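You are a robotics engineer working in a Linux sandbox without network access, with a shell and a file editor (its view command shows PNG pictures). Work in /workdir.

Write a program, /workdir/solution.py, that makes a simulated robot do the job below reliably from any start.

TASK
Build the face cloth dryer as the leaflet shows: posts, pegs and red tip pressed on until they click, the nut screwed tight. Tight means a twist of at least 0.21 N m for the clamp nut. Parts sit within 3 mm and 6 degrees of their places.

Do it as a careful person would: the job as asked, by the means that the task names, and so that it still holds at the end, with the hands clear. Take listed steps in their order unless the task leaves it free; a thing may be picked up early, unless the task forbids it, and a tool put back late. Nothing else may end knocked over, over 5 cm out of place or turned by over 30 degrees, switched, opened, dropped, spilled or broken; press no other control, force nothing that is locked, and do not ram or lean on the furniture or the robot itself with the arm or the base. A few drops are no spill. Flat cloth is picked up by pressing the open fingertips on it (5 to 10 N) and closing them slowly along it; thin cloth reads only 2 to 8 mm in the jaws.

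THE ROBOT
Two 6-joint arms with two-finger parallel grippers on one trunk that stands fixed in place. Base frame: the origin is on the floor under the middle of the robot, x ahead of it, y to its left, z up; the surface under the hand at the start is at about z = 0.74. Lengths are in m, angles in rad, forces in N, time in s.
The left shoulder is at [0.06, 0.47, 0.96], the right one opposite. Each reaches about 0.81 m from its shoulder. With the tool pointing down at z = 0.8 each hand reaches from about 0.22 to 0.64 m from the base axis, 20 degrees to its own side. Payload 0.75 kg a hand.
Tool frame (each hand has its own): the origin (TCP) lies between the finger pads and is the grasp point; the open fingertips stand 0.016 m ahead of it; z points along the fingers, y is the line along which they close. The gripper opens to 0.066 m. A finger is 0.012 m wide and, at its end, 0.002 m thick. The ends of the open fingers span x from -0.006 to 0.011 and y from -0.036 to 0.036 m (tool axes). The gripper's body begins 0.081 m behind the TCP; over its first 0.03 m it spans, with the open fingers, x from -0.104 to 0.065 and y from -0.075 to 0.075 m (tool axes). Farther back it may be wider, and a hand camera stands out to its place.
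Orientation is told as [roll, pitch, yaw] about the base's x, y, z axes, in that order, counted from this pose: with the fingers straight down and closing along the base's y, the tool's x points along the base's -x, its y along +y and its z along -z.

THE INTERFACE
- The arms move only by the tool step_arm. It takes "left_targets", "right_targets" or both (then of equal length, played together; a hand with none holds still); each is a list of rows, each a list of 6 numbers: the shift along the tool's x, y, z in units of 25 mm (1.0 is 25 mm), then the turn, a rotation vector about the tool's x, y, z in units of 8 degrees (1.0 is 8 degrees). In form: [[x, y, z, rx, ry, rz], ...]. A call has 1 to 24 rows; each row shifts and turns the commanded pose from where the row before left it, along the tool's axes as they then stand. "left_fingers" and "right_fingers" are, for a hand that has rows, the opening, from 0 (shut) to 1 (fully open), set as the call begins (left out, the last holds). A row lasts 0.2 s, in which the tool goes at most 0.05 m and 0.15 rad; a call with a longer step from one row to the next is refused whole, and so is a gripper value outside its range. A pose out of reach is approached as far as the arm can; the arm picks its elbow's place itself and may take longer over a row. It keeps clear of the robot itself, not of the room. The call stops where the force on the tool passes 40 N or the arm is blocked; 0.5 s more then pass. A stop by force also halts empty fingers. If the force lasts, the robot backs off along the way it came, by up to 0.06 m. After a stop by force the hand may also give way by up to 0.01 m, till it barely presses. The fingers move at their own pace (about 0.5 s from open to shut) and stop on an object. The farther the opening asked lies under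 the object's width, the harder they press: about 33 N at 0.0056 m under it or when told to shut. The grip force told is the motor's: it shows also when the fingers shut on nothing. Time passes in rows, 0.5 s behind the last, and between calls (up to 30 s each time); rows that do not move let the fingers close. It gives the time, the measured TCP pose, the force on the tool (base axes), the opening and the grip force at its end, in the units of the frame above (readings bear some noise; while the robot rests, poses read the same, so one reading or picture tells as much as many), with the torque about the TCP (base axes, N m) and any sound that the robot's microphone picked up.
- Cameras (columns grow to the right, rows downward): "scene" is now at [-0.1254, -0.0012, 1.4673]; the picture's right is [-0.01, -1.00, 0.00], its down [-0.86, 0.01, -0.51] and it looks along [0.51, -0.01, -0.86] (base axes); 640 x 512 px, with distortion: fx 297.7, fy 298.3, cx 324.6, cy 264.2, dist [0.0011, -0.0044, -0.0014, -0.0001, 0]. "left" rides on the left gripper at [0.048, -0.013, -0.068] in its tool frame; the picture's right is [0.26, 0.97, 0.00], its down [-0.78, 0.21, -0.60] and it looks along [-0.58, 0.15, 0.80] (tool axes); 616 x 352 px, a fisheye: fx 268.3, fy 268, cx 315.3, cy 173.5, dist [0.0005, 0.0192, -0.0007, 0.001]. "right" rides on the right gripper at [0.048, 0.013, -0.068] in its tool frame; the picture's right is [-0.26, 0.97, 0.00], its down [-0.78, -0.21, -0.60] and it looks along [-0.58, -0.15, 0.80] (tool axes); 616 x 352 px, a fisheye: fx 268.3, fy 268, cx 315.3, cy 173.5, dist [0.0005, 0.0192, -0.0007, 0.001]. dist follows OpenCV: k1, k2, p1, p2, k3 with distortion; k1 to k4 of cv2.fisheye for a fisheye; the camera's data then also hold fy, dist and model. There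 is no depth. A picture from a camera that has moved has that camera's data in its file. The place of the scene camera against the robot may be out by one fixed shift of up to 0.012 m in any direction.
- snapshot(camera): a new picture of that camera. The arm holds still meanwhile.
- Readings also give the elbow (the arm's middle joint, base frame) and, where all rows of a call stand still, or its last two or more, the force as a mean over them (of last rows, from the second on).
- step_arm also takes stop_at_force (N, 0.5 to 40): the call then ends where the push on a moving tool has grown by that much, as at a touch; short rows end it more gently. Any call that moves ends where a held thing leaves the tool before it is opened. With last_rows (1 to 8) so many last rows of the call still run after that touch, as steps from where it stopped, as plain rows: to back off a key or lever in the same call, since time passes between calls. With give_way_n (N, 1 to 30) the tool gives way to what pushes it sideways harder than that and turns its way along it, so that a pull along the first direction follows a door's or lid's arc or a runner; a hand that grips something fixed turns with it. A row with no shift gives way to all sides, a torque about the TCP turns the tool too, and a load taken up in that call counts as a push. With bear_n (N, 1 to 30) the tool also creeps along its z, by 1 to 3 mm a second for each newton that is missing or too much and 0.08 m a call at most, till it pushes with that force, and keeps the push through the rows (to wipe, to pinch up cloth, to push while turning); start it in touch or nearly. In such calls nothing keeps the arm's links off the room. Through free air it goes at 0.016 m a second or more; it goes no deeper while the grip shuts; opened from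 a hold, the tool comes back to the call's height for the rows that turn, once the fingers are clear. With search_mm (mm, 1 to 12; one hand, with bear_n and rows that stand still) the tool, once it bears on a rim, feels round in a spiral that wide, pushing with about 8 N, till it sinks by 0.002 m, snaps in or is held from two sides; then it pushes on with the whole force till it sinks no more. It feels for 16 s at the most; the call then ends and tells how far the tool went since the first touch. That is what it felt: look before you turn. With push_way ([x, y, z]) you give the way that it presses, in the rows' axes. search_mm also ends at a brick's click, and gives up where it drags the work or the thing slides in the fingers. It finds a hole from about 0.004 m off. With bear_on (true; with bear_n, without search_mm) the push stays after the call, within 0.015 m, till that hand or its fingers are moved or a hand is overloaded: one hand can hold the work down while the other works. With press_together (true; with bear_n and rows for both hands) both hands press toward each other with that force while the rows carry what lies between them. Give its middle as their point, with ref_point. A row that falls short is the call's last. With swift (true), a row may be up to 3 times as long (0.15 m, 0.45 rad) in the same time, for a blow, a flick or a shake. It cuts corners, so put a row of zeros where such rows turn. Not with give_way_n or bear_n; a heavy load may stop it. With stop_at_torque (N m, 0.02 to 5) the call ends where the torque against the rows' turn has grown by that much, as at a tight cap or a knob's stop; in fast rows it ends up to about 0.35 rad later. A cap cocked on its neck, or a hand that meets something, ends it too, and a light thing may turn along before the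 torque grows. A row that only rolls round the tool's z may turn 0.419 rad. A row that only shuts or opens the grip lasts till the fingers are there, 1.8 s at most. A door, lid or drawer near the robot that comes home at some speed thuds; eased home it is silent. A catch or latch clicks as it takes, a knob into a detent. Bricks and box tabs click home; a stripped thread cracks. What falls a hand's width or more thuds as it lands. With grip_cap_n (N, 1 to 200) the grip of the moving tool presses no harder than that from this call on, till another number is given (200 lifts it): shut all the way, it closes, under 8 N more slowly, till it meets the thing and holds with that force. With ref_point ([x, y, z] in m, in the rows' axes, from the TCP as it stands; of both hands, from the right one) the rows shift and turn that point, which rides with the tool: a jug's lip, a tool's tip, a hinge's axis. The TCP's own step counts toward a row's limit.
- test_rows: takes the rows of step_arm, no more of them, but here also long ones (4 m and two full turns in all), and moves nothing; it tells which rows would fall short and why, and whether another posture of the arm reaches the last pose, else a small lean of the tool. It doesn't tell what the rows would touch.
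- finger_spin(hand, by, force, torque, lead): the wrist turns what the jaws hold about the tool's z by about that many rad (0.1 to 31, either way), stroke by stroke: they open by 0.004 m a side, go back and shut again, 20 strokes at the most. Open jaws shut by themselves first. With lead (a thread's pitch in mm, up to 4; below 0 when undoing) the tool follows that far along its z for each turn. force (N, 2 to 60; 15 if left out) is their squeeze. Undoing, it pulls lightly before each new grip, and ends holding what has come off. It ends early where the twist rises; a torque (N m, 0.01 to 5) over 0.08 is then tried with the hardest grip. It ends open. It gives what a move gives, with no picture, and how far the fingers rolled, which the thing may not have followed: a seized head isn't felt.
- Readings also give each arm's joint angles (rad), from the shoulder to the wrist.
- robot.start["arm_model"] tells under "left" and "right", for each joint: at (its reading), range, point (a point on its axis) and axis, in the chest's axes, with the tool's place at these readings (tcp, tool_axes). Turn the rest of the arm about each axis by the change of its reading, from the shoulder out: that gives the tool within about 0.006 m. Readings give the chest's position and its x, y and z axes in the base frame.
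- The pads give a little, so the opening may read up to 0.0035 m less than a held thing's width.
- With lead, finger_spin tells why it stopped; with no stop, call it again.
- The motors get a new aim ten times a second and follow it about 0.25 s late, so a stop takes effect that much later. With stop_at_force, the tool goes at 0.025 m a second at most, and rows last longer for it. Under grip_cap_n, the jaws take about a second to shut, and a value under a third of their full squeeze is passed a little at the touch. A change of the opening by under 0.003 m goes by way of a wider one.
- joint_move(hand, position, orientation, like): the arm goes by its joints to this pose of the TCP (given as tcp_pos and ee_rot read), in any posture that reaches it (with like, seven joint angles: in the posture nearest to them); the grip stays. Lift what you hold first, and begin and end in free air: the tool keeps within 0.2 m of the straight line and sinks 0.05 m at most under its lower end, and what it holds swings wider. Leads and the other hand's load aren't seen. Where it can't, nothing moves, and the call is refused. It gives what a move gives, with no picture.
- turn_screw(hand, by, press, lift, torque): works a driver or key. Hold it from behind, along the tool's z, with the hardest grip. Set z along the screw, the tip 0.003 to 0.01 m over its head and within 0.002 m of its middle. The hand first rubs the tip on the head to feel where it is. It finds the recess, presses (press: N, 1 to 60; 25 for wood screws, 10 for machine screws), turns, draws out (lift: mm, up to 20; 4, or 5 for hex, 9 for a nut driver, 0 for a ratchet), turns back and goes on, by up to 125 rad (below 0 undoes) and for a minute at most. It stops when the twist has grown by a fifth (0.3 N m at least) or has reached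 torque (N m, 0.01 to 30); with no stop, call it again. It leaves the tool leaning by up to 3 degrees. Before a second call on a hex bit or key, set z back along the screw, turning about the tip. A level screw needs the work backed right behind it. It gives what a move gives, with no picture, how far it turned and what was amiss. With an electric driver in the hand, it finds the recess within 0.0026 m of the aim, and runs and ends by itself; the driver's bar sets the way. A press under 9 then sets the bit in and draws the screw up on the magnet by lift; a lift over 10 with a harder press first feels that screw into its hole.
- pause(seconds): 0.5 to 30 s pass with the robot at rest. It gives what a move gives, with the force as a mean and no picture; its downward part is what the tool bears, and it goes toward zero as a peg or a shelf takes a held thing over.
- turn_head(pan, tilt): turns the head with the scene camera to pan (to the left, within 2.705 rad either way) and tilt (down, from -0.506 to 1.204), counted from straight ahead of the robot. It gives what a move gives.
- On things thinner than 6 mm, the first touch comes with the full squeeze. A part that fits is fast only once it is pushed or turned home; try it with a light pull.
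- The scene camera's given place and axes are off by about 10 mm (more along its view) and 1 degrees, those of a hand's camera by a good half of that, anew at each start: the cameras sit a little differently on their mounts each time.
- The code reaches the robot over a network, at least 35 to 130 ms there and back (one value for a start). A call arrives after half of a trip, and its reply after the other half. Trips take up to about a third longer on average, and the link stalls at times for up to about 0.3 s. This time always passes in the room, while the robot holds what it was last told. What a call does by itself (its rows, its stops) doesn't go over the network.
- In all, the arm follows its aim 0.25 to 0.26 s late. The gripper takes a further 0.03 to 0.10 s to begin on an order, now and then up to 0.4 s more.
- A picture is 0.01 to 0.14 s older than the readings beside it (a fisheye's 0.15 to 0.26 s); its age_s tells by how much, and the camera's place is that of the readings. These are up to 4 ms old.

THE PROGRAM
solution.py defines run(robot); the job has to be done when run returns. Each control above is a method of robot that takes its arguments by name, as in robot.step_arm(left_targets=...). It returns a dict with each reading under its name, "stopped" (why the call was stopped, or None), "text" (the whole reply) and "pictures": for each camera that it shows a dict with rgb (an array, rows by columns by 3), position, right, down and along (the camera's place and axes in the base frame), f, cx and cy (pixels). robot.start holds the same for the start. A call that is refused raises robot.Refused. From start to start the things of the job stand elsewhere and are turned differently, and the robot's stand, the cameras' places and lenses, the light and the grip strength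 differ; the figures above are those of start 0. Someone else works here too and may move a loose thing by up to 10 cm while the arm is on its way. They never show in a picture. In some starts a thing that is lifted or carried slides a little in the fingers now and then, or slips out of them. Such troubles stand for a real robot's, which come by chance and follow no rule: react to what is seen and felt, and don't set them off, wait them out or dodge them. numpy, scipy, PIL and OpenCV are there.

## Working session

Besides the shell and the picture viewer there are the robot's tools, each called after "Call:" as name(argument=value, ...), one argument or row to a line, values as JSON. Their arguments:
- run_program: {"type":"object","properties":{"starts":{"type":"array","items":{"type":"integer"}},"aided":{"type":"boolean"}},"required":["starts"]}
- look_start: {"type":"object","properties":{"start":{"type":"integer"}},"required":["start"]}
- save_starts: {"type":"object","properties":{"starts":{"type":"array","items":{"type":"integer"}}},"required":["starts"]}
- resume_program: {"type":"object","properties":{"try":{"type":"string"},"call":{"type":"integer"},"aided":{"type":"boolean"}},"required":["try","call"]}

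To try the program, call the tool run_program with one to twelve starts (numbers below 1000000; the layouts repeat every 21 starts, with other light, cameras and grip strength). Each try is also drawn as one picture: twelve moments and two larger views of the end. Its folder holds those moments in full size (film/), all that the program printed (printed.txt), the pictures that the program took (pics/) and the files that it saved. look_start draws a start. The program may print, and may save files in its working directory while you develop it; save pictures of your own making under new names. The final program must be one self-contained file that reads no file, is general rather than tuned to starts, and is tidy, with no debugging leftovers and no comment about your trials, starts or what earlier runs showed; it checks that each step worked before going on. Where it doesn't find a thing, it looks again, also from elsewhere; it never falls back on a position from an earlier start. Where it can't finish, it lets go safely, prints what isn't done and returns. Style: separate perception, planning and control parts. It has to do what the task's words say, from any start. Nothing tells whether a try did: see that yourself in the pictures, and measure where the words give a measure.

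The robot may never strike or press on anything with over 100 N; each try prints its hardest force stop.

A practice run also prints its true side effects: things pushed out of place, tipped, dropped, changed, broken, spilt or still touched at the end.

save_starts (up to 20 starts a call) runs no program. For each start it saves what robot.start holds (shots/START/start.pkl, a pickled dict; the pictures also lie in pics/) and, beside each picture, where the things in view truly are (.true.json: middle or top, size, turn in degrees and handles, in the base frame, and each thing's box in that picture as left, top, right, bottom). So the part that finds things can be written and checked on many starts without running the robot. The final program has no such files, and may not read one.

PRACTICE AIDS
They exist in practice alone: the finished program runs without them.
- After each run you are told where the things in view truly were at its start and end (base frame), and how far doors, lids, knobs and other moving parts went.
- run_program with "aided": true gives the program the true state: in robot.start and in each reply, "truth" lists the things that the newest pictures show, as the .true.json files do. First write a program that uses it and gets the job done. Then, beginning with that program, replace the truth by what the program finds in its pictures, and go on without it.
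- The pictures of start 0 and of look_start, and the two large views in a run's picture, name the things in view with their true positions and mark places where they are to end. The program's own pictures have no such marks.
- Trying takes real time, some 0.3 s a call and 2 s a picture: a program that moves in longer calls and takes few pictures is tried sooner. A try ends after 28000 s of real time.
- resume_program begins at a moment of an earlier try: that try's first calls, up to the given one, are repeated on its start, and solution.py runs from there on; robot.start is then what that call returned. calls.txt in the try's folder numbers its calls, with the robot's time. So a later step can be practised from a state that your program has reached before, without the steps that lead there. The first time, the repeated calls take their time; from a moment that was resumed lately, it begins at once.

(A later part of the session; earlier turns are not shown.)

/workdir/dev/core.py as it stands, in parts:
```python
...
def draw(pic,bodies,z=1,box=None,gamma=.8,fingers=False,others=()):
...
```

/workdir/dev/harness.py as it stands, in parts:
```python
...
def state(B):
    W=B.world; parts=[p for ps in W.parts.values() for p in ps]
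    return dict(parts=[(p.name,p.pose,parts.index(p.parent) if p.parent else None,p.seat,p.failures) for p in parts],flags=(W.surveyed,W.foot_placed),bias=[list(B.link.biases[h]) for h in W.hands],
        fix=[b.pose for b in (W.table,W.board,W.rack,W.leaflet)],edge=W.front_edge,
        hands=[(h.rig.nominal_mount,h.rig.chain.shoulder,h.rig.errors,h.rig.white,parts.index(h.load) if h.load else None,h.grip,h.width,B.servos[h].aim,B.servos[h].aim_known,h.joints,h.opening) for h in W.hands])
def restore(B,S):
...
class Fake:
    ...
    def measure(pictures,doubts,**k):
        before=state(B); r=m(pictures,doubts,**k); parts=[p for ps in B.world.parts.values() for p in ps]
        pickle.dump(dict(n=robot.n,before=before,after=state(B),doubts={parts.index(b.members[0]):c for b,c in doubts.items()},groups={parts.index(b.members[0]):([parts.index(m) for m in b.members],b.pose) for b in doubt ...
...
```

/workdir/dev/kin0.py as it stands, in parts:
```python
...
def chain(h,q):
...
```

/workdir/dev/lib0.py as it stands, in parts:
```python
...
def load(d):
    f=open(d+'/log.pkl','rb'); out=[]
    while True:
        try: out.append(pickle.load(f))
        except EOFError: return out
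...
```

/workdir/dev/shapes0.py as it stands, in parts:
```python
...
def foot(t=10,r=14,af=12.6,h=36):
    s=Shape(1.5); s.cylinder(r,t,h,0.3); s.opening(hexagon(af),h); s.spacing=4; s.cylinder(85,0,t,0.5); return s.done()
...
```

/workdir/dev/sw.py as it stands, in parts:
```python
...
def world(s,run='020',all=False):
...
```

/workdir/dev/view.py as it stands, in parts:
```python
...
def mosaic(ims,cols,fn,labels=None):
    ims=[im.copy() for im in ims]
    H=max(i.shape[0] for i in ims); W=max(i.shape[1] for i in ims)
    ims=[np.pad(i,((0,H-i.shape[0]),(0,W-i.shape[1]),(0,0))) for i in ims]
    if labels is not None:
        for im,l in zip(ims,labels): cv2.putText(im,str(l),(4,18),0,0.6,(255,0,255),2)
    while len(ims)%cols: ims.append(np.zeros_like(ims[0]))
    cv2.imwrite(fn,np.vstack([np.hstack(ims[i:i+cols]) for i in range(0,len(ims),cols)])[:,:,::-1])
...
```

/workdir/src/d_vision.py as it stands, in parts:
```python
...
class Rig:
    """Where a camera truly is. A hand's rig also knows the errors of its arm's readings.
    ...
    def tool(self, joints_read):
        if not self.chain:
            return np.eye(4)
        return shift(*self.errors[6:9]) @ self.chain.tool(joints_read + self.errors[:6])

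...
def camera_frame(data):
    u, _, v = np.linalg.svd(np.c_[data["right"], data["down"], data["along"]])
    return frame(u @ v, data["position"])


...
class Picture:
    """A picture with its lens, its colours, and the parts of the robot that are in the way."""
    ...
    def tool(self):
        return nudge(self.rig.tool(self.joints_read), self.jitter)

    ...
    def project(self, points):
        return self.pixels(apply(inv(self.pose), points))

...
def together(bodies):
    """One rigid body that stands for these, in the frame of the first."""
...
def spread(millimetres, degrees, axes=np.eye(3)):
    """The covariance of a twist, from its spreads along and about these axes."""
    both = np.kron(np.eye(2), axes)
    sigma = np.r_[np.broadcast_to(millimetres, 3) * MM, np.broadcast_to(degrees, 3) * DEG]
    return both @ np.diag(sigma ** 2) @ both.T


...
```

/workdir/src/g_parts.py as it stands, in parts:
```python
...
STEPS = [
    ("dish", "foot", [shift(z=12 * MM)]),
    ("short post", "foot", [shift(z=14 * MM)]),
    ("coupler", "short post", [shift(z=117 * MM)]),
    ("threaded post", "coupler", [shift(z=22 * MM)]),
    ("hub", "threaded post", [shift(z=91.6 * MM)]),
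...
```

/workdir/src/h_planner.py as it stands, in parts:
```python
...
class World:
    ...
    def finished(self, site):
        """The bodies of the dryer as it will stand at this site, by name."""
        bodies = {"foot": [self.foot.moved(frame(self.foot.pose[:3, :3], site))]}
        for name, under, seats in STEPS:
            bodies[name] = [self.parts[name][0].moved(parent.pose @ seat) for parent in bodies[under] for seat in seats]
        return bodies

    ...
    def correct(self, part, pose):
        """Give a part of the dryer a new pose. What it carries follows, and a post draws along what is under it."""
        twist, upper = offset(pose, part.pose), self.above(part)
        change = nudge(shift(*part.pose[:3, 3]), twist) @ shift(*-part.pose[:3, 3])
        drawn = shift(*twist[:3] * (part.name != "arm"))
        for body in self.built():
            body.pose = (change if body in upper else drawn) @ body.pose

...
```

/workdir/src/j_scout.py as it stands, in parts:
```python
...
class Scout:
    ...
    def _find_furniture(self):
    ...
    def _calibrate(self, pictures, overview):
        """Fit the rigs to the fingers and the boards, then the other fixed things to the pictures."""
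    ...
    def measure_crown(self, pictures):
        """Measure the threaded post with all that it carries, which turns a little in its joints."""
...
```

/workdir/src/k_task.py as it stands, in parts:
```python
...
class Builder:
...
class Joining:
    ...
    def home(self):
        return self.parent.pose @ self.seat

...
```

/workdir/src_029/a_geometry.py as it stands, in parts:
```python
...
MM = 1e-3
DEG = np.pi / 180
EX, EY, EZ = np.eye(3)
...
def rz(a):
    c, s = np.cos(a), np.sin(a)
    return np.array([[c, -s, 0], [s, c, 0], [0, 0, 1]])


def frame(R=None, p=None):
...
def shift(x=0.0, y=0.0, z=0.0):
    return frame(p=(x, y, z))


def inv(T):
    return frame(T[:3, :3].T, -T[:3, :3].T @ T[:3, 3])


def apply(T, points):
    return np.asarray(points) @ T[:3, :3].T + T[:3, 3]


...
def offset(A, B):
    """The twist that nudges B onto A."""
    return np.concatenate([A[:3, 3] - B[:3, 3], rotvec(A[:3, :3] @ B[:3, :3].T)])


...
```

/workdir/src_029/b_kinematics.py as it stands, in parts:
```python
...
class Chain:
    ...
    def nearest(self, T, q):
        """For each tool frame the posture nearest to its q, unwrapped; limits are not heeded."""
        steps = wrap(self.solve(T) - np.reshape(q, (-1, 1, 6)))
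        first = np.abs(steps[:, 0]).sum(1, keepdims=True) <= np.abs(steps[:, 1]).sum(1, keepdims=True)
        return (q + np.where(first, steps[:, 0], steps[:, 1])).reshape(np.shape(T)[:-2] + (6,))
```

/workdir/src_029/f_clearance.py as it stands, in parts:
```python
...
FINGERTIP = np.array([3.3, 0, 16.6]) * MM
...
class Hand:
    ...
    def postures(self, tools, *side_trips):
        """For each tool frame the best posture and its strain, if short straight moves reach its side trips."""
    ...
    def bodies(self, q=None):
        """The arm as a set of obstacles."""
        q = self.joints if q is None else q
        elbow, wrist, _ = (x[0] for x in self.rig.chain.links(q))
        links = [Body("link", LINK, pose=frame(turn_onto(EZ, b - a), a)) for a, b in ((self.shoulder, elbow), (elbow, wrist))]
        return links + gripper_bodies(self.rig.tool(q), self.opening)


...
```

View /workdir/v/a.png

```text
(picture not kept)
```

```bash
cd /workdir; cat src/d_vision.py
```

```text
# ======================================================================
# Perception: cameras, pictures and the fitting of shapes to their edges
# ======================================================================

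TINTS = ("teal", "yellow", "red")


class Rig:
    """Where a camera truly is. A hand's rig also knows the errors of its arm's readings.

    Its errors: six joint offsets, a shift of the base, and a twist of the camera on its mount.
    """

    HAND_SIGMA = np.r_[np.array([.5, .5, .5, 1., 1.5, 6.]) * DEG, [1 * MM] * 3, [6 * MM] * 3, [1 * DEG] * 3]
    HEAD_SIGMA = np.r_[[1e-7] * 9, [10 * MM] * 3, [1 * DEG] * 3]

    def __init__(self, mount, chain=None):
        self.chain, self.nominal_mount = chain, mount
        self.errors = np.zeros(15)
        self.sigma = self.HAND_SIGMA if chain else self.HEAD_SIGMA
        self.white = np.full(3, 150.0)

    @property
    def mount(self):
        return nudge(self.nominal_mount, self.errors[9:])

    def tool(self, joints_read):
        if not self.chain:
            return np.eye(4)
        return shift(*self.errors[6:9]) @ self.chain.tool(joints_read + self.errors[:6])

    def sensitivity(self, joints_read):
        """How the tool and the camera move with the errors: twists about the base's origin."""
        tool, camera = np.zeros((6, 15)), np.zeros((6, 15))
        T = self.tool(joints_read)
        if self.chain:
            tool[:, :6] = self.chain.jacobian(joints_read + self.errors[:6], -self.errors[6:9])
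            tool[:3, 6:9] = np.eye(3)
        camera[:, 9:] = about_origin((T @ self.mount)[:3, 3]) @ np.kron(np.eye(2), T[:3, :3])
        return tool, tool + camera


def about_origin(point):
    """The matrix that restates a twist about this point as a twist about the origin."""
    M = np.eye(6)
    M[:3, 3:] = np.cross(np.eye(3), point)
    return M


def camera_frame(data):
    u, _, v = np.linalg.svd(np.c_[data["right"], data["down"], data["along"]])
    return frame(u @ v, data["position"])


def ramp(x, zero, one):
    return np.clip((x - zero) / (one - zero), 0, 1)


class Picture:
    """A picture with its lens, its colours, and the parts of the robot that are in the way."""

    def __init__(self, data, rig, joints_read=None, opening=0.0, other_hands=()):
        self.rgb, self.rig, self.joints_read, self.opening = data["rgb"], rig, joints_read, opening
        self.focal = np.array([data["f"], data.get("fy", data["f"])])
        self.middle = np.array([data["cx"], data["cy"]])
        self.warp, self.fisheye = np.array(data["dist"]), data["model"] == "fisheye"
        self.size = np.array(self.rgb.shape[1::-1])
        self.other_hands = list(other_hands)
        self.jitter = np.zeros(6)
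        self.luma_chroma = cv2.cvtColor(self.rgb.astype(np.float32), cv2.COLOR_RGB2YCrCb)
        self.refresh()

    def refresh(self):
        """Redo what depends on the rig: the colour maps and the mask of the hand's own fingers."""
        self._colours, self._nearness = {}, None
        self.in_lens = np.ones(self.rgb.shape[:2], bool)
        if self.fisheye:
            lit = np.argwhere(cv2.blur(self.rgb.max(2), (3, 3)) > 30)[::7, ::-1]
            v, u = np.indices(self.in_lens.shape)
            reach = min(np.linalg.norm(lit - self.middle, axis=1).max(initial=0), 1.15 * self.focal[0]) - 6
            self.in_lens = np.hypot(u - self.middle[0], v - self.middle[1]) < reach
        self.in_lens[:3], self.in_lens[-3:], self.in_lens[:, :3], self.in_lens[:, -3:] = (False,) * 4
        self.clear = self.in_lens & ~self._fingers() if self.rig.chain else self.in_lens

    def _fingers(self):
        mask = np.zeros(self.rgb.shape[:2], np.uint8)
        for side in finger_frames(self.opening):
            for outline in FINGER_SKINS:
                seen = apply(inv(self.rig.mount) @ side, outline)
                pixels = self.pixels(seen[seen[:, 2] > 2 * MM])
                if len(pixels) > 2:
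                    cv2.fillConvexPoly(mask, cv2.convexHull(pixels.round().astype(np.int32)), 1)
        return cv2.dilate(mask, np.ones((7, 7), np.uint8)) > 0

    @property
    def tool(self):
        return nudge(self.rig.tool(self.joints_read), self.jitter)

    @property
    def pose(self):
        return self.tool @ self.rig.mount

    def pixels(self, points):
        """Where points given in the camera's frame show."""
        k = self.warp
        if self.fisheye:
            r = np.maximum(np.hypot(points[:, 0], points[:, 1]), 1e-9)
            angle = np.minimum(np.arctan2(r, points[:, 2]), 1.6)
            a2 = angle * angle
            flat = points[:, :2] * (angle * (1 + a2 * (k[0] + a2 * (k[1] + a2 * (k[2] + a2 * k[3])))) / r)[:, None]
        else:
            x = np.clip(points[:, :2] / np.maximum(points[:, 2:], 1e-6), -2, 2)
            r2, xy = (x * x).sum(1, keepdims=True), x[:, :1] * x[:, 1:]
            flat = x * (1 + r2 * (k[0] + r2 * (k[1] + r2 * k[4]))) + 2 * xy * k[2:4] + (r2 + 2 * x * x) * k[3:1:-1]
        return flat * self.focal + self.middle

    def project(self, points):
        return self.pixels(apply(inv(self.pose), points))

    def lookup(self, image, pixels):
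        at = np.clip(pixels.round().astype(int), 0, self.size - 1)
        return image[at[..., 1], at[..., 0]]

    def colour(self, name):
        """How surely each pixel has this colour, from 0 to 1, against the table's own shade."""
        if name not in self._colours:
            level = (cv2.GaussianBlur(self.rgb.astype(np.float32), (0, 0), 0.6) + 4) / self.rig.white.astype(np.float32)
            red, blue = np.log(level[..., 0] / level[..., 1]), np.log(level[..., 2] / level[..., 1])
            light, plain = level.mean(2), ramp(np.hypot(red, blue), 0.4, 0.25)
            self._colours[name] = {
                "teal": lambda: ramp(red, -0.15, -0.5) * ramp(blue, -0.7, -0.4) * ramp(level[..., 1], 0.08, 0.16),
                "yellow": lambda: ramp(blue + 1.5 * red, -0.15, -0.55) * ramp(red, -0.1, 0.05) * ramp(light, 0.1, 0.2),
                "red": lambda: ramp(red + 0.7 * np.minimum(blue, 0), 0.25, 0.6) * ramp(level[..., 0], 0.15, 0.3),
                "wood": lambda: ramp(red, 0.12, 0.28) * ramp(blue, -0.12, -0.3) * ramp(light, 0.08, 0.16),
                "white": lambda: ramp(red, 0.26, 0.18) * ramp(np.abs(blue), 0.35, 0.25) * np.maximum(
                    ramp(red, 0.02, 0.055) * ramp(light, 0.55, 0.72), ramp(light, 1.25, 1.4)),
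                "dark": lambda: plain * ramp(light, 0.68, 0.52),
                "table": lambda: ramp(np.hypot(2 * red, blue), 0.16, 0.08) * ramp(light, 0.5, 0.65) * ramp(light, 1.4, 1.2),
            }[name]().astype(np.float32)
        return self._colours[name]

    def profiles(self, image, pixels, normals, steps):
        """The image along each normal, at these steps from its pixel."""
        total = 0
        for aside in (-0.8, 0.0, 0.8):
            at = (pixels + aside * normals[:, ::-1] * [1, -1])[:, None] + normals[:, None] * steps[None, :, None]
            at = at.astype(np.float32)
            total = total + cv2.remap(image, at[..., 0], at[..., 1], cv2.INTER_LINEAR, borderMode=cv2.BORDER_REPLICATE)
        return total / 3

    @cached_property
    def slopes(self):
        smooth = cv2.GaussianBlur(self.luma_chroma, (0, 0), 0.6)
        return [cv2.Scharr(smooth, -1, *order, scale=1 / 32) for order in ((1, 0), (0, 1))]

    def edge_nearness(self):
        """For eight directions of the normal: 255 on a clear edge of that direction, fading with distance."""
        if self._nearness is not None:
            return self._nearness
        du, dv = self.slopes
        gain = 150 / self.rig.white.mean() / (cv2.GaussianBlur(self.luma_chroma[..., 0], (0, 0), 0.6) + 10)
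        squares = np.array([(np.cos(a) * du + np.sin(a) * dv) ** 2 @ [1, 4, 4] * gain for a in np.arange(8) * np.pi / 8], np.float32)
        most, near = squares.max(0) + 1e-9, np.ones((3, 3), np.uint8)
        crest = ramp(10 * np.sqrt(most), 0.8, 4) * ramp(most / cv2.dilate(most, near), 0.4, 0.9)
        maps = np.where(self.clear, crest * (squares / most) ** 4, 0.3).astype(np.float32)
        for layer in maps:
            for _ in range(9):
                np.maximum(layer, 0.72 * cv2.dilate(layer, near), out=layer)
        self._nearness = (255 * maps).astype(np.uint8)
        return self._nearness

    def alignment(self, pixels, normals):
        """How well edges of the picture run through these pixels and across their normals, from 0 to 1."""
        at = (pixels + grid([-0.8, -0.8, 0], [0.81, 0.81, 0], 0.8).reshape(-1, 1, 3)[..., :2]).astype(np.float32)
        du, dv = (cv2.remap(slope, at[..., 0], at[..., 1], cv2.INTER_LINEAR) for slope in self.slopes)
        across, total = (du * normals[:, :1] + dv * normals[:, 1:]) ** 2 @ [1, 4, 4], (du ** 2 + dv ** 2) @ [1, 4, 4] + 1e-6
        return (np.tanh(np.sqrt(total) / 4) * (across / total) ** 6).mean(1).max()

    def find_edges(self, pixels, normals, reach):
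        """The distance along each normal to a clear edge near by, and its weight."""
        steps = np.arange(-reach - 1.5, reach + 1.51, 0.5)
        profile = self.profiles(self.luma_chroma, pixels, normals, steps)
        slope, steps = (profile[:, 3:] - profile[:, :-3]) / 1.5, (steps[3:] + steps[:-3]) / 2
        gain = 150 / self.rig.white.mean()
        strength = 10 * np.sqrt(gain * (slope ** 2 @ [1, 4, 4]) / (profile[:, 1:-2, 0] + 10))
        inner = strength[:, 1:-1]
        peak = (inner >= strength[:, :-2]) & (inner > strength[:, 2:])
        score = np.where(peak, np.sqrt(inner) * np.exp(-0.5 * (steps[1:-1] / (0.7 * reach)) ** 2), 0)
        row, best = np.arange(len(pixels)), score.argmax(1) + 1
        a, b, c = (strength[row, best + i] for i in (-1, 0, 1))
        found = steps[best] + 0.5 * np.clip(0.5 * (a - c) / np.minimum(a - 2 * b + c, -1e-6), -1, 1)
        return found, np.where(score.max(1) > 0, ramp(b, 1.5, 6.5), 0)

    def find_border(self, pixels, normals, reach, inside, outside, known):
        """The distance along each outward normal to where one map gives way to another, and its weight."""
        steps = np.arange(-reach - 3.0, reach + 3.1)
        valid = self.lookup(known, pixels[:, None] + normals[:, None] * steps[None, :, None])
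        within, beyond = (self.profiles(image, pixels, normals, steps) * valid for image in (inside, outside))
        within = (within[:, :-6] + within[:, 1:-5] + within[:, 2:-4]) / 3
        beyond = (beyond[:, 4:-2] + beyond[:, 5:-1] + beyond[:, 6:]) / 3
        steps, match = steps[3:-3], within * beyond
        row, best = np.arange(len(pixels)), (match * (1 - 0.5 * np.abs(steps) / reach)).argmax(1)
        return steps[best], ramp(match[row, best], 0.15, 0.6)


class Body:
    """A thing with a shape, a colour and a pose in the base frame."""

    def __init__(self, name, shape, colour=None, pose=None):
        self.name, self.shape, self.colour, self.pose = name, shape, colour, pose
        self.members = [self]

    def moved(self, pose):
        return Body(self.name, self.shape, self.colour, pose)

    @property
    def middle(self):
        return apply(self.pose, self.shape.middle)


def together(bodies):
    """One rigid body that stands for these, in the frame of the first."""
    shape = Shape(0)
    for body in bodies:
        shape.include(body.shape, inv(bodies[0].pose) @ body.pose)
    whole = Body(bodies[0].name, shape.done(), bodies[0].colour if len(bodies) == 1 else None, bodies[0].pose)
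    whole.members, shape.symmetry = bodies, bodies[0].shape.symmetry
    return whole


class Edges:
    """The samples of a shape's edges that one picture can show."""

    def __init__(self, picture, shape, pose, blockers=(), outline_only=False, known=None):
        camera = picture.pose
        eye, to_camera = apply(inv(pose), camera[:3, 3]), inv(camera) @ pose
        points, outward, seen, outline = shape.edges_from(eye)
        keep = np.flatnonzero(seen & outline if outline_only else seen)
        local = apply(to_camera, points[keep])
        pixels, depth = picture.pixels(local), np.linalg.norm(local, axis=1)
        along = picture.pixels(local + 1e-4 * shape.tangent[keep] @ to_camera[:3, :3].T) - pixels
        out = picture.pixels(local + 1e-4 * outward[keep] @ to_camera[:3, :3].T) - pixels
        normals = unit(along[:, ::-1] * [1, -1])
        normals *= np.sign((normals * out).sum(1, keepdims=True) + 1e-12)
        good = np.linalg.norm(along, axis=1) > 0.25e-4 * picture.focal[0] / depth
        self.facing = int(good.sum())
        good &= picture.lookup(picture.clear if known is None else known, pixels)
        if good.any():
            good[good] = ~shape.hides(points[keep[good]], eye)
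        world = apply(pose, points[keep])
        for other in blockers:
            if good.any():
                back = inv(other.pose)
                good[good] = ~other.shape.hides(apply(back, world[good]), apply(back, camera[:3, 3]), 0.3 * MM)
        self.index, self.outline = keep[good], outline[keep[good]]
        self.points, self.pixels, self.normals = world[good], pixels[good], normals[good]
        moved = [picture.pixels(local[good] + 1e-5 * axis) for axis in camera[:3, :3]]
        self.motion = (np.stack(moved, 2) - self.pixels[..., None]) / 1e-5
        self.gradient = np.einsum("ij,ijk->ik", self.normals, self.motion)

    def __len__(self):
        return len(self.points)

    def response(self, pivot):
        """How far each sample moves along its normal, in pixels, for a twist about the pivot."""
        return np.c_[self.gradient, np.cross(self.points - pivot, self.gradient)]

    def shares(self, pivot):
        """Weights that add up to 1; samples that tell what few others tell weigh more."""
        effects = self.response(pivot) * np.repeat([2 * MM, 3 * DEG], 3)
        leverage = (effects @ np.linalg.inv(effects.T @ effects + 3 * np.eye(6)) * effects).sum(1)
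        return 0.6 * leverage / leverage.sum() + 0.4 / len(self)


def in_the_way(picture, body, others):
    """Those of the other bodies that may hide some of this one."""
    eye = picture.pose[:3, 3]
    sight = body.middle - eye
    found = []
    for other in list(others) + picture.other_hands:
        if other is not body and other.pose is not None:
            share = np.clip((other.middle - eye) @ sight / (sight @ sight), 0, 1)
            if np.linalg.norm(other.middle - eye - share * sight) < other.shape.radius + share * body.shape.radius:
                found.append(other)
    return found


def spread(millimetres, degrees, axes=np.eye(3)):
    """The covariance of a twist, from its spreads along and about these axes."""
    both = np.kron(np.eye(2), axes)
    sigma = np.r_[np.broadcast_to(millimetres, 3) * MM, np.broadcast_to(degrees, 3) * DEG]
    return both @ np.diag(sigma ** 2) @ both.T


def best_twist(picture, edges, body, doubt, rng):
    """Of the twists about the body's middle that the doubt allows, the one that best matches its edges."""
    motion = np.concatenate([edges.motion, np.cross((edges.points - body.middle)[:, None], edges.motion)], 2)
    direction = np.round(np.arctan2(*edges.normals.T[::-1]) / np.pi * 8).astype(int) % 8
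    worth, stiffness = min(70, 0.7 * len(edges)) * edges.shares(body.middle), np.linalg.inv(doubt)
    tinted = body.colour in TINTS
    tint = 0.3 + 0.7 * ramp(picture.colour(body.colour), 0.1, 0.5) if tinted else None
    inward = (-2 * edges.normals * edges.outline[:, None]).round().astype(int)

    def score(twists):
        at = edges.pixels + (twists @ motion.reshape(-1, 6).T).reshape(len(twists), -1, 2)
        at = np.clip(at + 0.5, 2, picture.size - 3).astype(int)
        match = picture.edge_nearness()[direction, at[..., 1], at[..., 0]] / np.float32(255)
        if tinted:
            match *= tint[at[..., 1] + inward[:, 1], at[..., 0] + inward[:, 0]]
        return match @ worth - 2 * np.sqrt(1 + (twists @ stiffness * twists).sum(1))

    effects = edges.response(body.middle)
    twists = rng.normal(size=(2500, 6)) @ np.linalg.cholesky(doubt).T * rng.uniform(0, 2, (2500, 1))
    scores = score(twists)
    for keep, pixels in ((200, 3), (140, 2.5), (100, 2), (70, 1.5), (50, 1), (35, 1), (25, 0.7), (15, 0.5)):
        scatter = np.linalg.inv(stiffness + effects.T @ effects / len(effects) / pixels ** 2)
        steps = rng.normal(size=(keep, 14, 6)) @ np.linalg.cholesky(scatter).T * rng.random((keep, 14, 1))
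        steps[:, 0] = 0
        tried = twists[np.argsort(-scores)[:keep], None] + steps
        scores = score(tried.reshape(-1, 6)).reshape(keep, -1)
        twists, scores = tried[np.arange(keep), scores.argmax(1)], scores.max(1)
    return twists[scores.argmax()]


class Fit:
    """A joint least-squares fit of bodies, and if asked of the rigs, to the edges in some pictures.

    Each body comes with the covariance of its pose, about its middle. Each picture may be off its
    rig's prediction by a small jitter, but for the anchor, in whose frame the result is then exact.
    """

    JITTER = np.array([0.3 * MM] * 3 + [0.1 * DEG] * 3)
    SAMPLES_WORTH = 60

    def __init__(self, pictures, doubts, others=(), rigs=(), anchor=None, steady=False, jitter=1):
        self.pictures, self.bodies, self.others, self.rigs = list(pictures), list(doubts), list(others), list(rigs)
        self.first_poses = [self._centred(body) for body in self.bodies]
        blocks = [np.linalg.inv(doubts[body]) for body in self.bodies]
        self.loose = [] if steady else [p for p in self.pictures if p is not anchor]
        blocks += [np.diag((jitter * self.JITTER) ** -2)] * len(self.loose)
        blocks += [np.diag(rig.sigma ** -2) for rig in self.rigs]
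        ends = np.cumsum([len(block) for block in blocks])
        self.columns = {id(thing): np.arange(end - len(block), end)
                        for thing, block, end in zip(self.bodies + self.loose + self.rigs, blocks, ends)}
        self.prior = block_diag(*blocks)
        self.information = self.prior
        self.unmatched = []

    @staticmethod
    def _centred(body):
        return frame(body.pose[:3, :3], body.middle)

    def _measure(self, picture, shape, pose, colour, reach, blockers, known=None):
        edges = Edges(picture, shape, pose, blockers, outline_only=colour is not None, known=known)
        if len(edges) < 6:
            return None
        if colour is None:
            found, weight = picture.find_edges(edges.pixels, edges.normals, reach)
        else:
            inside = picture.colour(colour)
            outside = picture.colour("table") if colour == "wood" else 1 - inside
            found, weight = picture.find_border(edges.pixels, edges.normals, reach, inside, outside,
                                                picture.clear if known is None else known)
        return edges, found, weight * min(1.0, self.SAMPLES_WORTH / len(edges))

    def _terms(self, reach, by_colour):
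        """Per picture and body: the unknowns concerned, their effects, the offsets found, their weights."""
        for picture in self.pictures:
            rig_moves = picture.rig.sensitivity(picture.joints_read) if picture.rig in self.rigs else None
            for body in self.bodies:
                if (by_colour and body.colour is None) or (picture, body) in self.unmatched:
                    continue
                blockers = in_the_way(picture, body, self.bodies + self.others)
                seen = self._measure(picture, body.shape, body.pose, body.colour if by_colour else None, reach, blockers)
                if seen:
                    edges, found, weight = seen
                    columns, effects = [self.columns[id(body)]], [edges.response(body.middle)]
                    if picture in self.loose:
                        columns.append(self.columns[id(picture)])
                        effects.append(-edges.response(picture.tool[:3, 3]))
                    if rig_moves:
                        columns.append(self.columns[id(picture.rig)])
                        effects.append(-edges.response(np.zeros(3)) @ rig_moves[1])
                    yield np.concatenate(columns), np.hstack(effects), found, weight
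            if rig_moves and picture.rig.chain:
                yield from self._finger_terms(picture, rig_moves, reach, by_colour)

    def _finger_terms(self, picture, rig_moves, reach, by_colour):
        for side in finger_frames(picture.opening):
            seen = self._measure(picture, FINGER, picture.tool @ side, "dark" if by_colour else None,
                                 reach, (), picture.in_lens)
            if seen:
                edges, found, weight = seen
                effects = edges.response(np.zeros(3)) @ (rig_moves[0] - rig_moves[1])
                yield self.columns[id(picture.rig)], effects, found, weight / len(self.pictures)

    def _step(self, reach, by_colour):
        terms = list(self._terms(reach, by_colour))
        drift = [offset(self._centred(body), first) for body, first in zip(self.bodies, self.first_poses)]
        drift = np.concatenate(drift + [p.jitter for p in self.loose] + [rig.errors for rig in self.rigs])
        step = np.zeros(len(drift))
        for scale in reach * np.array([0.7, 0.4, 0.3, 0.3]):
            self.information, pull = self.prior.copy(), -self.prior @ drift
            for columns, effects, found, weight in terms:
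                misfit = (found - effects @ step[columns]) / scale
                weighted = effects.T * (weight / (1 + misfit ** 2) ** 2 / max(0.35 * reach, 0.4) ** 2)
                self.information[np.ix_(columns, columns)] += weighted @ effects
                pull[columns] += weighted @ found
            step = np.linalg.solve(self.information, pull)
        self._take(step)

    def _take(self, step):
        for body in self.bodies:
            body.pose = nudge(self._centred(body), step[self.columns[id(body)]]) @ shift(*-body.shape.middle)
        for picture in self.loose:
            picture.jitter = picture.jitter + step[self.columns[id(picture)]]
        for rig in self.rigs:
            rig.errors = rig.errors + step[self.columns[id(rig)]]

    def lock_on(self, rng):
        """Match each body in each picture in turn, searching as widely as the earlier matches leave room."""
        self.unmatched = list(product(self.pictures, self.bodies))
        for picture in self.pictures:
            for body in self.bodies:
                self.unmatched.remove((picture, body))
                edges = Edges(picture, body.shape, body.pose, in_the_way(picture, body, self.bodies + self.others))
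                if len(edges) < 12:
                    continue
                relative = np.zeros((6, len(self.prior)))
                relative[:, self.columns[id(body)]] = np.eye(6)
                if picture in self.loose:
                    relative[:, self.columns[id(picture)]] = -about_origin(picture.tool[:3, 3] - body.middle)
                gain = np.linalg.solve(self.information, relative.T)
                doubt = relative @ gain
                twist = best_twist(picture, edges, body, doubt + spread(0.3, 0.3), rng)
                self._take(gain @ np.linalg.solve(doubt, twist))
                self.run((), (2, 1.5))
        return self

    def run(self, by_colour=(), by_edges=(3, 2, 1.5, 1.2)):
        """Steps with these reaches in pixels: first to the borders of colours, then to all edges."""
        for reach in by_colour:
            self._step(reach, True)
        for reach in by_edges:
            self._step(reach, False)
        return self

    def covariance(self, body):
        columns = self.columns[id(body)]
        return np.linalg.inv(self.information)[np.ix_(columns, columns)]


def turn_of_holes(pictures, body, others):
    """By how much a body with six-sided holes is turned from its pose, where a picture shows that plainly; else 0."""
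    turns, plainest = np.arange(0, 60, 4) * DEG, (0.45, 0.0)
    for picture in pictures:
        blockers, scores = in_the_way(picture, body, others), []
        for turn in turns:
            edges = Edges(picture, body.shape, body.pose @ frame(rz(turn)), blockers)
            rim = body.shape.kind[edges.index] == 1
            if rim.sum() < 18:
                break
            scores.append(picture.alignment(edges.pixels[rim], edges.normals[rim]))
        else:
            phase = np.angle((scores - np.min(scores)) ** 3 @ np.exp(6j * turns))
            plainest = max(plainest, (np.ptp(scores) * (max(scores) > 0.75), phase / 6))
    return plainest[1]


def support(pictures, body, others=()):
    """The share of a body's visible edges that the pictures confirm, and how many were visible.

    Edges in deep shadow tell little either way.
    """
    confirmed = visible = 0
    for picture in pictures:
        edges = Edges(picture, body.shape, body.pose, in_the_way(picture, body, others))
        if len(edges):
            found, weight = picture.find_edges(edges.pixels, edges.normals, 1.5)
            weight = weight * (np.abs(found) < 0.8)
            if body.colour not in (None, "white", "wood"):
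                within = picture.lookup(picture.colour(body.colour), edges.pixels - 2 * edges.normals)
                weight = weight * np.where(edges.outline, ramp(within, 0.1, 0.4), 1)
            shade = picture.lookup(picture.luma_chroma[..., 0], edges.pixels - 2 * edges.normals) / picture.rig.white.mean()
            weight = np.maximum(weight, 0.35 * ramp(shade, 0.16, 0.08))
            confirmed, visible = confirmed + weight @ edges.shares(body.middle) * len(edges), visible + len(edges)
    return confirmed / max(visible, 1), visible
```

```bash
cd /workdir/dev; cat fv.py; cat lib0.py | head -60; ls ../runs/030_start15/pics | sort -n | head -60 | grep png | tr '\n' ' '; ls ../shots/15
```

```text
"""usage: fv.py RUN n1 n2 ... [z=size] : draws the fits that ended at these call numbers"""
from harness import *
def fits(d):
    f=open(d+'/fits.pkl','rb'); out=[]
    while True:
        try: out.append(pickle.load(f))
        except EOFError: return out
def rundir(r): return glob.glob('/workdir/runs/%s*'%r)[0]
class Replay:
    def __init__(s,r):
        s.d=rundir(r); s.L=load(s.d); s.F=fits(s.d)
        ck=glob.glob(s.d+'/ck_*.pkl'); st=s.L[0][2]
        n0=int(open(s.d+'/n0').read()) if os.path.exists(s.d+'/n0') else int(open(s.d+'/notes.txt').read().split()[0][1:])
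        s.n0=n0; s.B=Builder(Fake(pickle.load(open('/workdir/shots/0/start.pkl','rb'))))
        s.parts=[p for ps in s.B.world.parts.values() for p in ps]
    def call(s,n): return s.L[n-s.n0]
    def fit(s,n,when='after'):
        f=next(f for f in s.F if f['n']==n); restore(s.B,f[when]); H=s.B.world.hands; pics=[]
        for h,q,op,jit in f['pics']:
            m=n
            while H[h].name not in s.call(m)[2].get('pictures',{}): m-=1
            p=Picture(s.call(m)[2]['pictures'][H[h].name],H[h].rig,q,op,H[h].other.bodies())
            if when=='after': p.jitter=jit
            pics.append(p)
        bodies=[s.parts[i] for i in f['doubts']]
        for k,i in enumerate(f['doubts']):
            if i in f.get('groups',{}):
                bodies[k]=together([s.parts[m] for m in f['groups'][i][0]])
                if when=='after': bodies[k].pose=f['groups'][i][1]
        return f,pics,bodies
if __name__=='__main__':
    R=Replay(sys.argv[1]); o=dict(a.split('=') for a in sys.argv[2:] if '=' in a); ims=[];lab=[]
    for n in [int(a) for a in sys.argv[2:] if '=' not in a]:
        f,pics,bodies=R.fit(n,'before' if o.get('redo') else o.get('when','after'))
        if o.get('redo'):
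            old=[b.pose for b in bodies]; t=time.time(); r=R.B.scout.measure(pics,dict(zip(bodies,f['doubts'].values())),**f['k'])
            print(n,np.round(f['r'],2),np.round(r,2),*[np.round(offset(b.pose,T)/([MM]*3+[DEG]*3),1) for b,T in zip(bodies,old)],'%.1fs'%(time.time()-t))
        for p in pics:
            box='auto'
            if 'w' in o:
                c=p.project(apply(bodies[0].pose,np.array(eval(o.get('at','[0,0,0]')))*MM)[None])[0].astype(int); w=int(o['w'])//2
                c=np.clip(c,w,p.size-w); box=(c[0]-w,c[1]-w,c[0]+w,c[1]+w)
            if o.get('full'): box=None
            ims.append(draw(p,[] if o.get('raw') else bodies,float(o.get('z',400)),box,gamma=float(o.get('g',.7)),others=R.B.world.things(*[m for b in bodies for m in b.members])+bodies)); lab.append(n)
    mosaic(ims,int(o.get('c',4)),'/workdir/v/a.png',lab)
import numpy as np, os, sys, time, json, pickle
from scipy.spatial.transform import Rotation as Rot
np.set_printoptions(precision=4,suppress=True,linewidth=200)
R0=np.diag([-1.,1,-1])
def pose(r,h):
    return np.array(r[h+'_tcp_pos']), Rot.from_euler('xyz',r[h+'_ee_rot']).as_matrix()@R0
def rpy(a): return Rot.from_euler('xyz',a).as_matrix()@R0
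def rows_to(p,R,p1,R1,n=None,step=0.04,ang=0.13):
    rv=Rot.from_matrix(R.T@R1).as_rotvec()
    if n is None: n=max(1,int(np.ceil(max(np.linalg.norm(p1-p)/step,np.linalg.norm(rv)/ang))))
    rows=[];Rc=R
    for i in range(n):
        d=Rc.T@(p1-p)/n
        rows.append([float(x) for x in list(d/0.025)+list(np.degrees(rv/n)/8)])
        Rc=Rc@Rot.from_rotvec(rv/n).as_matrix()
    return rows
class Log:
    def __init__(s,robot):
        s._r=robot; s.start=robot.start; s.Refused=robot.Refused; s.last=robot.start
        s._f=open('log.pkl','wb'); pickle.dump(('start',{},robot.start),s._f); s._f.flush()
    def __getattr__(s,n):
        f=getattr(s._r,n)
        def g(**k):
            r=f(**k)
            if 'left_tcp_pos' in r: s.last=r
            pickle.dump((n,k,r),s._f); s._f.flush()
            return r
        return g
def load(d):
    f=open(d+'/log.pkl','rb'); out=[]
    while True:
        try: out.append(pickle.load(f))
        except EOFError: return out
def extra(r):
    return [l[:110] for l in r['text'].split('\n') if not l.startswith(('left_','right_','chest','head','time','left joints','right joints','stops so far'))]
000_left.png 000_right.png 000_scene.png 007_scene.png 009_left.png 012_left.png 014_left.png 017_left.png 019_left.png 021_left.png 025_left.png 028_left.png 032_right.png 034_right.png 037_right.png 039_right.png 042_right.png 044_right.png 047_right.png 051_right.png 058_right.png 069_scene.png 071_right.png 074_right.png 076_right.png 078_right.png 081_right.png 087_left.png 101_left.png 105_right.png pics
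start.pkl
```

```bash
cd /workdir/dev; cat > nolog.py <<'E'
"""rebuilds rigs from the pictures of a run without logs"""
from harness import *
import json
class NoLog:
    def __init__(s,run,start):
        s.d=glob.glob('/workdir/runs/%s*'%run)[0]; st=pickle.load(open('/workdir/shots/%d/start.pkl'%start,'rb')); B=s.B=Builder(Fake(st)); W=B.world; core.note=lambda *a:None
        s.N=sorted(int(os.path.basename(f).split('_')[0]) for f in glob.glob(s.d+'/pics/*.png'))[3:]
        c=s.d+'/cal.pkl'
        if os.path.exists(c): restore(B,pickle.load(open(c,'rb'))); return
        d=s.data(s.N[0])[1]; B.link.call=lambda *a,**k:None; B.link.scene_picture=lambda:Picture(d,Rig(camera_frame(d))); ov=B.scout._find_furniture()
        B.scout._calibrate([s.pic(n) for n in s.N[1:17]],ov); pickle.dump(state(B),open(c,'wb'))
    def data(s,n):
        f=glob.glob('%s/pics/%03d_*.png'%(s.d,n))[0]; d=json.load(open(f[:-3]+'json')); d['rgb']=cv2.imread(f)[...,::-1].copy(); return f.split('_')[-1][:-4],d
    def hand(s,n): return next(h for h in s.B.world.hands if h.name==s.data(n)[0])
    def pose(s,n,op):
        h=s.hand(n); T=camera_frame(s.data(n)[1])@inv(h.rig.nominal_mount); h.joints=h.postures(T[None])[0][0]; h.opening=op
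        if not np.isfinite(h.joints).all(): h.joints=h.rig.chain.nearest(T,h.rest)
        h.joints=h.rig.chain.nearest(T,h.joints); return h
    def pic(s,n,op=.066,other=False):
        h=s.pose(n,op); return Picture(s.data(n)[1],h.rig,h.joints,op,h.other.bodies() if other else ())
E
cat > t103.py <<'E'
from nolog import *
R=NoLog('030',15); B=R.B; W=B.world; print([np.round(h.rig.errors[:6]/DEG,1) for h in W.hands])
D=W.finished(np.array([.398,-.14,.74]))
for k,(name,under,seats) in enumerate(STEPS[:-1]):
    for p,s in zip(W.parts[name],seats): p.parent=W.parts[under][0]; p.seat=s
W.foot.pose=frame(rz(-144*DEG),[.398,-.14,.74])
for name,under,seats in STEPS[:-1]:
    for p in W.parts[name]: p.pose=p.parent.pose@p.seat
arm=W.parts['arm'][5]; peg=W.parts['peg'][0]; home=lambda:arm.pose@STEPS[-1][2][0]; ims=[]; print(home()[:3,3])
for a in map(int,sys.argv[1:]):
    R.pose(a,.0125); R.pose(a+1,.066); P=[R.pic(a,.0125,1),R.pic(a+1,.066,1)]; L=W.hands[0]
    if peg.pose is None:
        peg.pose=frame(home()[:3,:3],apply(L.tool,FINGERTIP-EZ*.002))@shift(z=-.008); grip=inv(peg.pose)@L.tool
    L.load=peg; peg.pose=L.tool@inv(grip); B.scout.measure_crown(P)
    print(a,'tool in seat',fmt(offset(inv(home())@L.tool@shift(*FINGERTIP),np.eye(4)))[:3],np.round(home()[:3,:3].T@L.tool[:3,2],2),np.round(home()[:3,:3].T@L.tool[:3,1],2))
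    g=together([arm]); r=B.scout.measure(P,{peg:spread(4,8),g:spread([2.5,2.5,2],[.8,.8,3])}); W.correct(arm,g.pose); grip=inv(peg.pose)@L.tool
    print('  ',np.round(r,2),'astray',fmt(offset(inv(home())@peg.pose,np.eye(4))),'tip in peg',np.round(apply(grip,FINGERTIP)/MM,1),np.round(grip[:3,2],2),np.round(grip[:3,1],2),fmt(P[1].jitter))
    for p in P:
        c=p.project(peg.pose[None,:3,3])[0].astype(int); w=70 if p is P[1] else 150; c=np.clip(c,w,p.size-w); ims.append(draw(p,[peg,arm],320,(c[0]-w,c[1]-w,c[0]+w,c[1]+w)))
mosaic(ims,4,'/workdir/v/a.png',list(range(len(ims))))
E
python t103.py 1146 1149 1159 1164 1170 1173 1181 1190
```

```text
[array([-0.2,  0. ,  0.2,  1.7,  1.7,  0.5]), array([ 0.1, -0. , -0.2,  1.5,  0.4, -7. ])]Traceback (most recent call last):
  File "/workdir/dev/t103.py", line 3, in <module>
    D=W.finished(np.array([.398,-.14,.74]))
  File "/workdir/src/h_planner.py", line 43, in finished
    bodies = {"foot": [self.foot.moved(frame(self.foot.pose[:3, :3], site))]}
                                             ~~~~~~~~~~~~~~^^^^^^^^
TypeError: 'NoneType' object is not subscriptable
```

View /workdir/v/a.png

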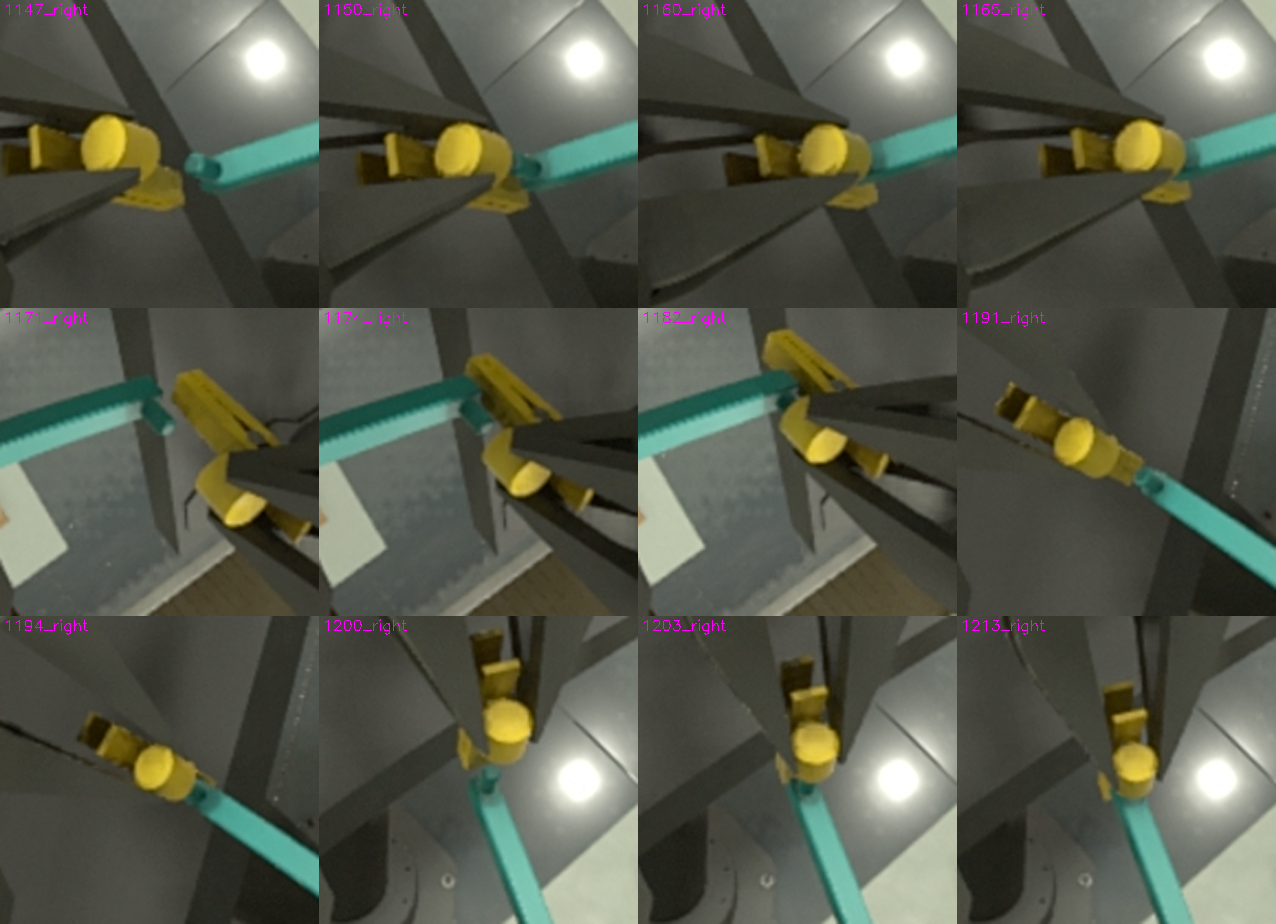

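```bash
cd /workdir/dev; sed -i '/^D=W.finished/d' t103.py; python t103.py 1146 1149 1159 1164 1170 1173 1181 1190
```

```text
[array([-0.2,  0. ,  0.2,  1.7,  1.7,  0.5]), array([ 0.1, -0. , -0.2,  1.5,  0.4, -7. ])]
[ 0.286 -0.09   1.014]
1146 tool in seat [ 1.2 -0.5 36.1] [-0.72  0.01 -0.7 ] [-0.01 -1.   -0.  ]
   [0.65 0.63] astray [ 5.9 -2.6 27.3  1.6 -0.   2. ] tip in peg [-3.3  0.9  5.1] [-0.72  0.03 -0.69] [-0.06 -1.    0.02] [ 0.4  2.6  1.3 -0.5  0.7  0.1]
1149 tool in seat [-2.3 -0.5 23.4] [-0.72  0.01 -0.69] [-0.01 -1.    0.01]
   [0.64 0.56] astray [ 4.9 -2.6 14.6  1.8  0.9  3.3] tip in peg [-4.   1.5  5. ] [-0.72  0.05 -0.7 ] [-0.08 -1.    0.02] [ 1.   1.6  3.8 -0.2  0.4  0.7]
1159 tool in seat [-3.  -0.9  7.3] [-0.7  -0.01 -0.71] [-0.   -1.    0.02]
   [0.59 0.55] astray [-2.7 -0.9  3.   0.3 -1.1  4.7] tip in peg [-3.7  1.3  4.8] [-0.71  0.04 -0.7 ] [-0.07 -1.    0.02] [ 0.6  2.7  2.1 -0.3  0.2  0.8]
1164 tool in seat [-4.7 -0.8  8. ] [-0.69  0.03 -0.73] [-0.04 -1.   -0.  ]
   [0.6  0.56] astray [ 0.8 -1.2  3.8  0.4 -2.4  2.5] tip in peg [-3.7  0.8  4.7] [-0.71  0.03 -0.7 ] [-0.05 -1.    0.  ] [-0.   1.4  2.3  0.   0.1 -0.1]
1170 tool in seat [-4.6  4.9 34.8] [-0.7   0.02 -0.72] [-0.03 -1.   -0.  ]
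   [0.68 0.72] astray [-1.1  2.2 33.6  1.7 -2.   2.6] tip in peg [-6.2  1.   4.6] [-0.72  0.04 -0.69] [-0.08 -1.    0.02] [ 0.1 -0.1  5.5 -0.5  0.9  0.5]
1173 tool in seat [-5.2  0.5 23.9] [-0.7   0.01 -0.72] [-0.02 -1.    0.  ]
   [0.63 0.65] astray [ 0.4 -2.  18.4  0.6 -0.4  0.3] tip in peg [-4.2  1.4  5.2] [-0.71  0.05 -0.7 ] [-0.08 -1.    0.01] [ 1.3  0.9  4.8 -0.5  0.2  0.5]
1181 tool in seat [-2.5 -1.7 12.1] [-0.71  0.06 -0.7 ] [-0.09 -1.   -0.  ]
   [0.67 0.5 ] astray [ 2.4 -2.7  6.2  0.9 -0.1 -1.4] tip in peg [-3.9  0.8  4.9] [-0.72  0.03 -0.7 ] [-0.05 -1.    0.01] [ 0.6  1.6  3.6 -0.2  0.5  0.3]
1190 tool in seat [-0.4 -1.2 33.6] [-0.71  0.02 -0.7 ] [-0.05 -1.    0.02]
   [0.6  0.49] astray [ 4.8 -1.2 28.6  0.4 -0.8 -0.7] tip in peg [-4.1 -0.1  5.3] [-0.72  0.01 -0.69] [-0.02 -1.    0.  ] [-1.5  1.7  1.  -0.9  0.7 -0.4]
```

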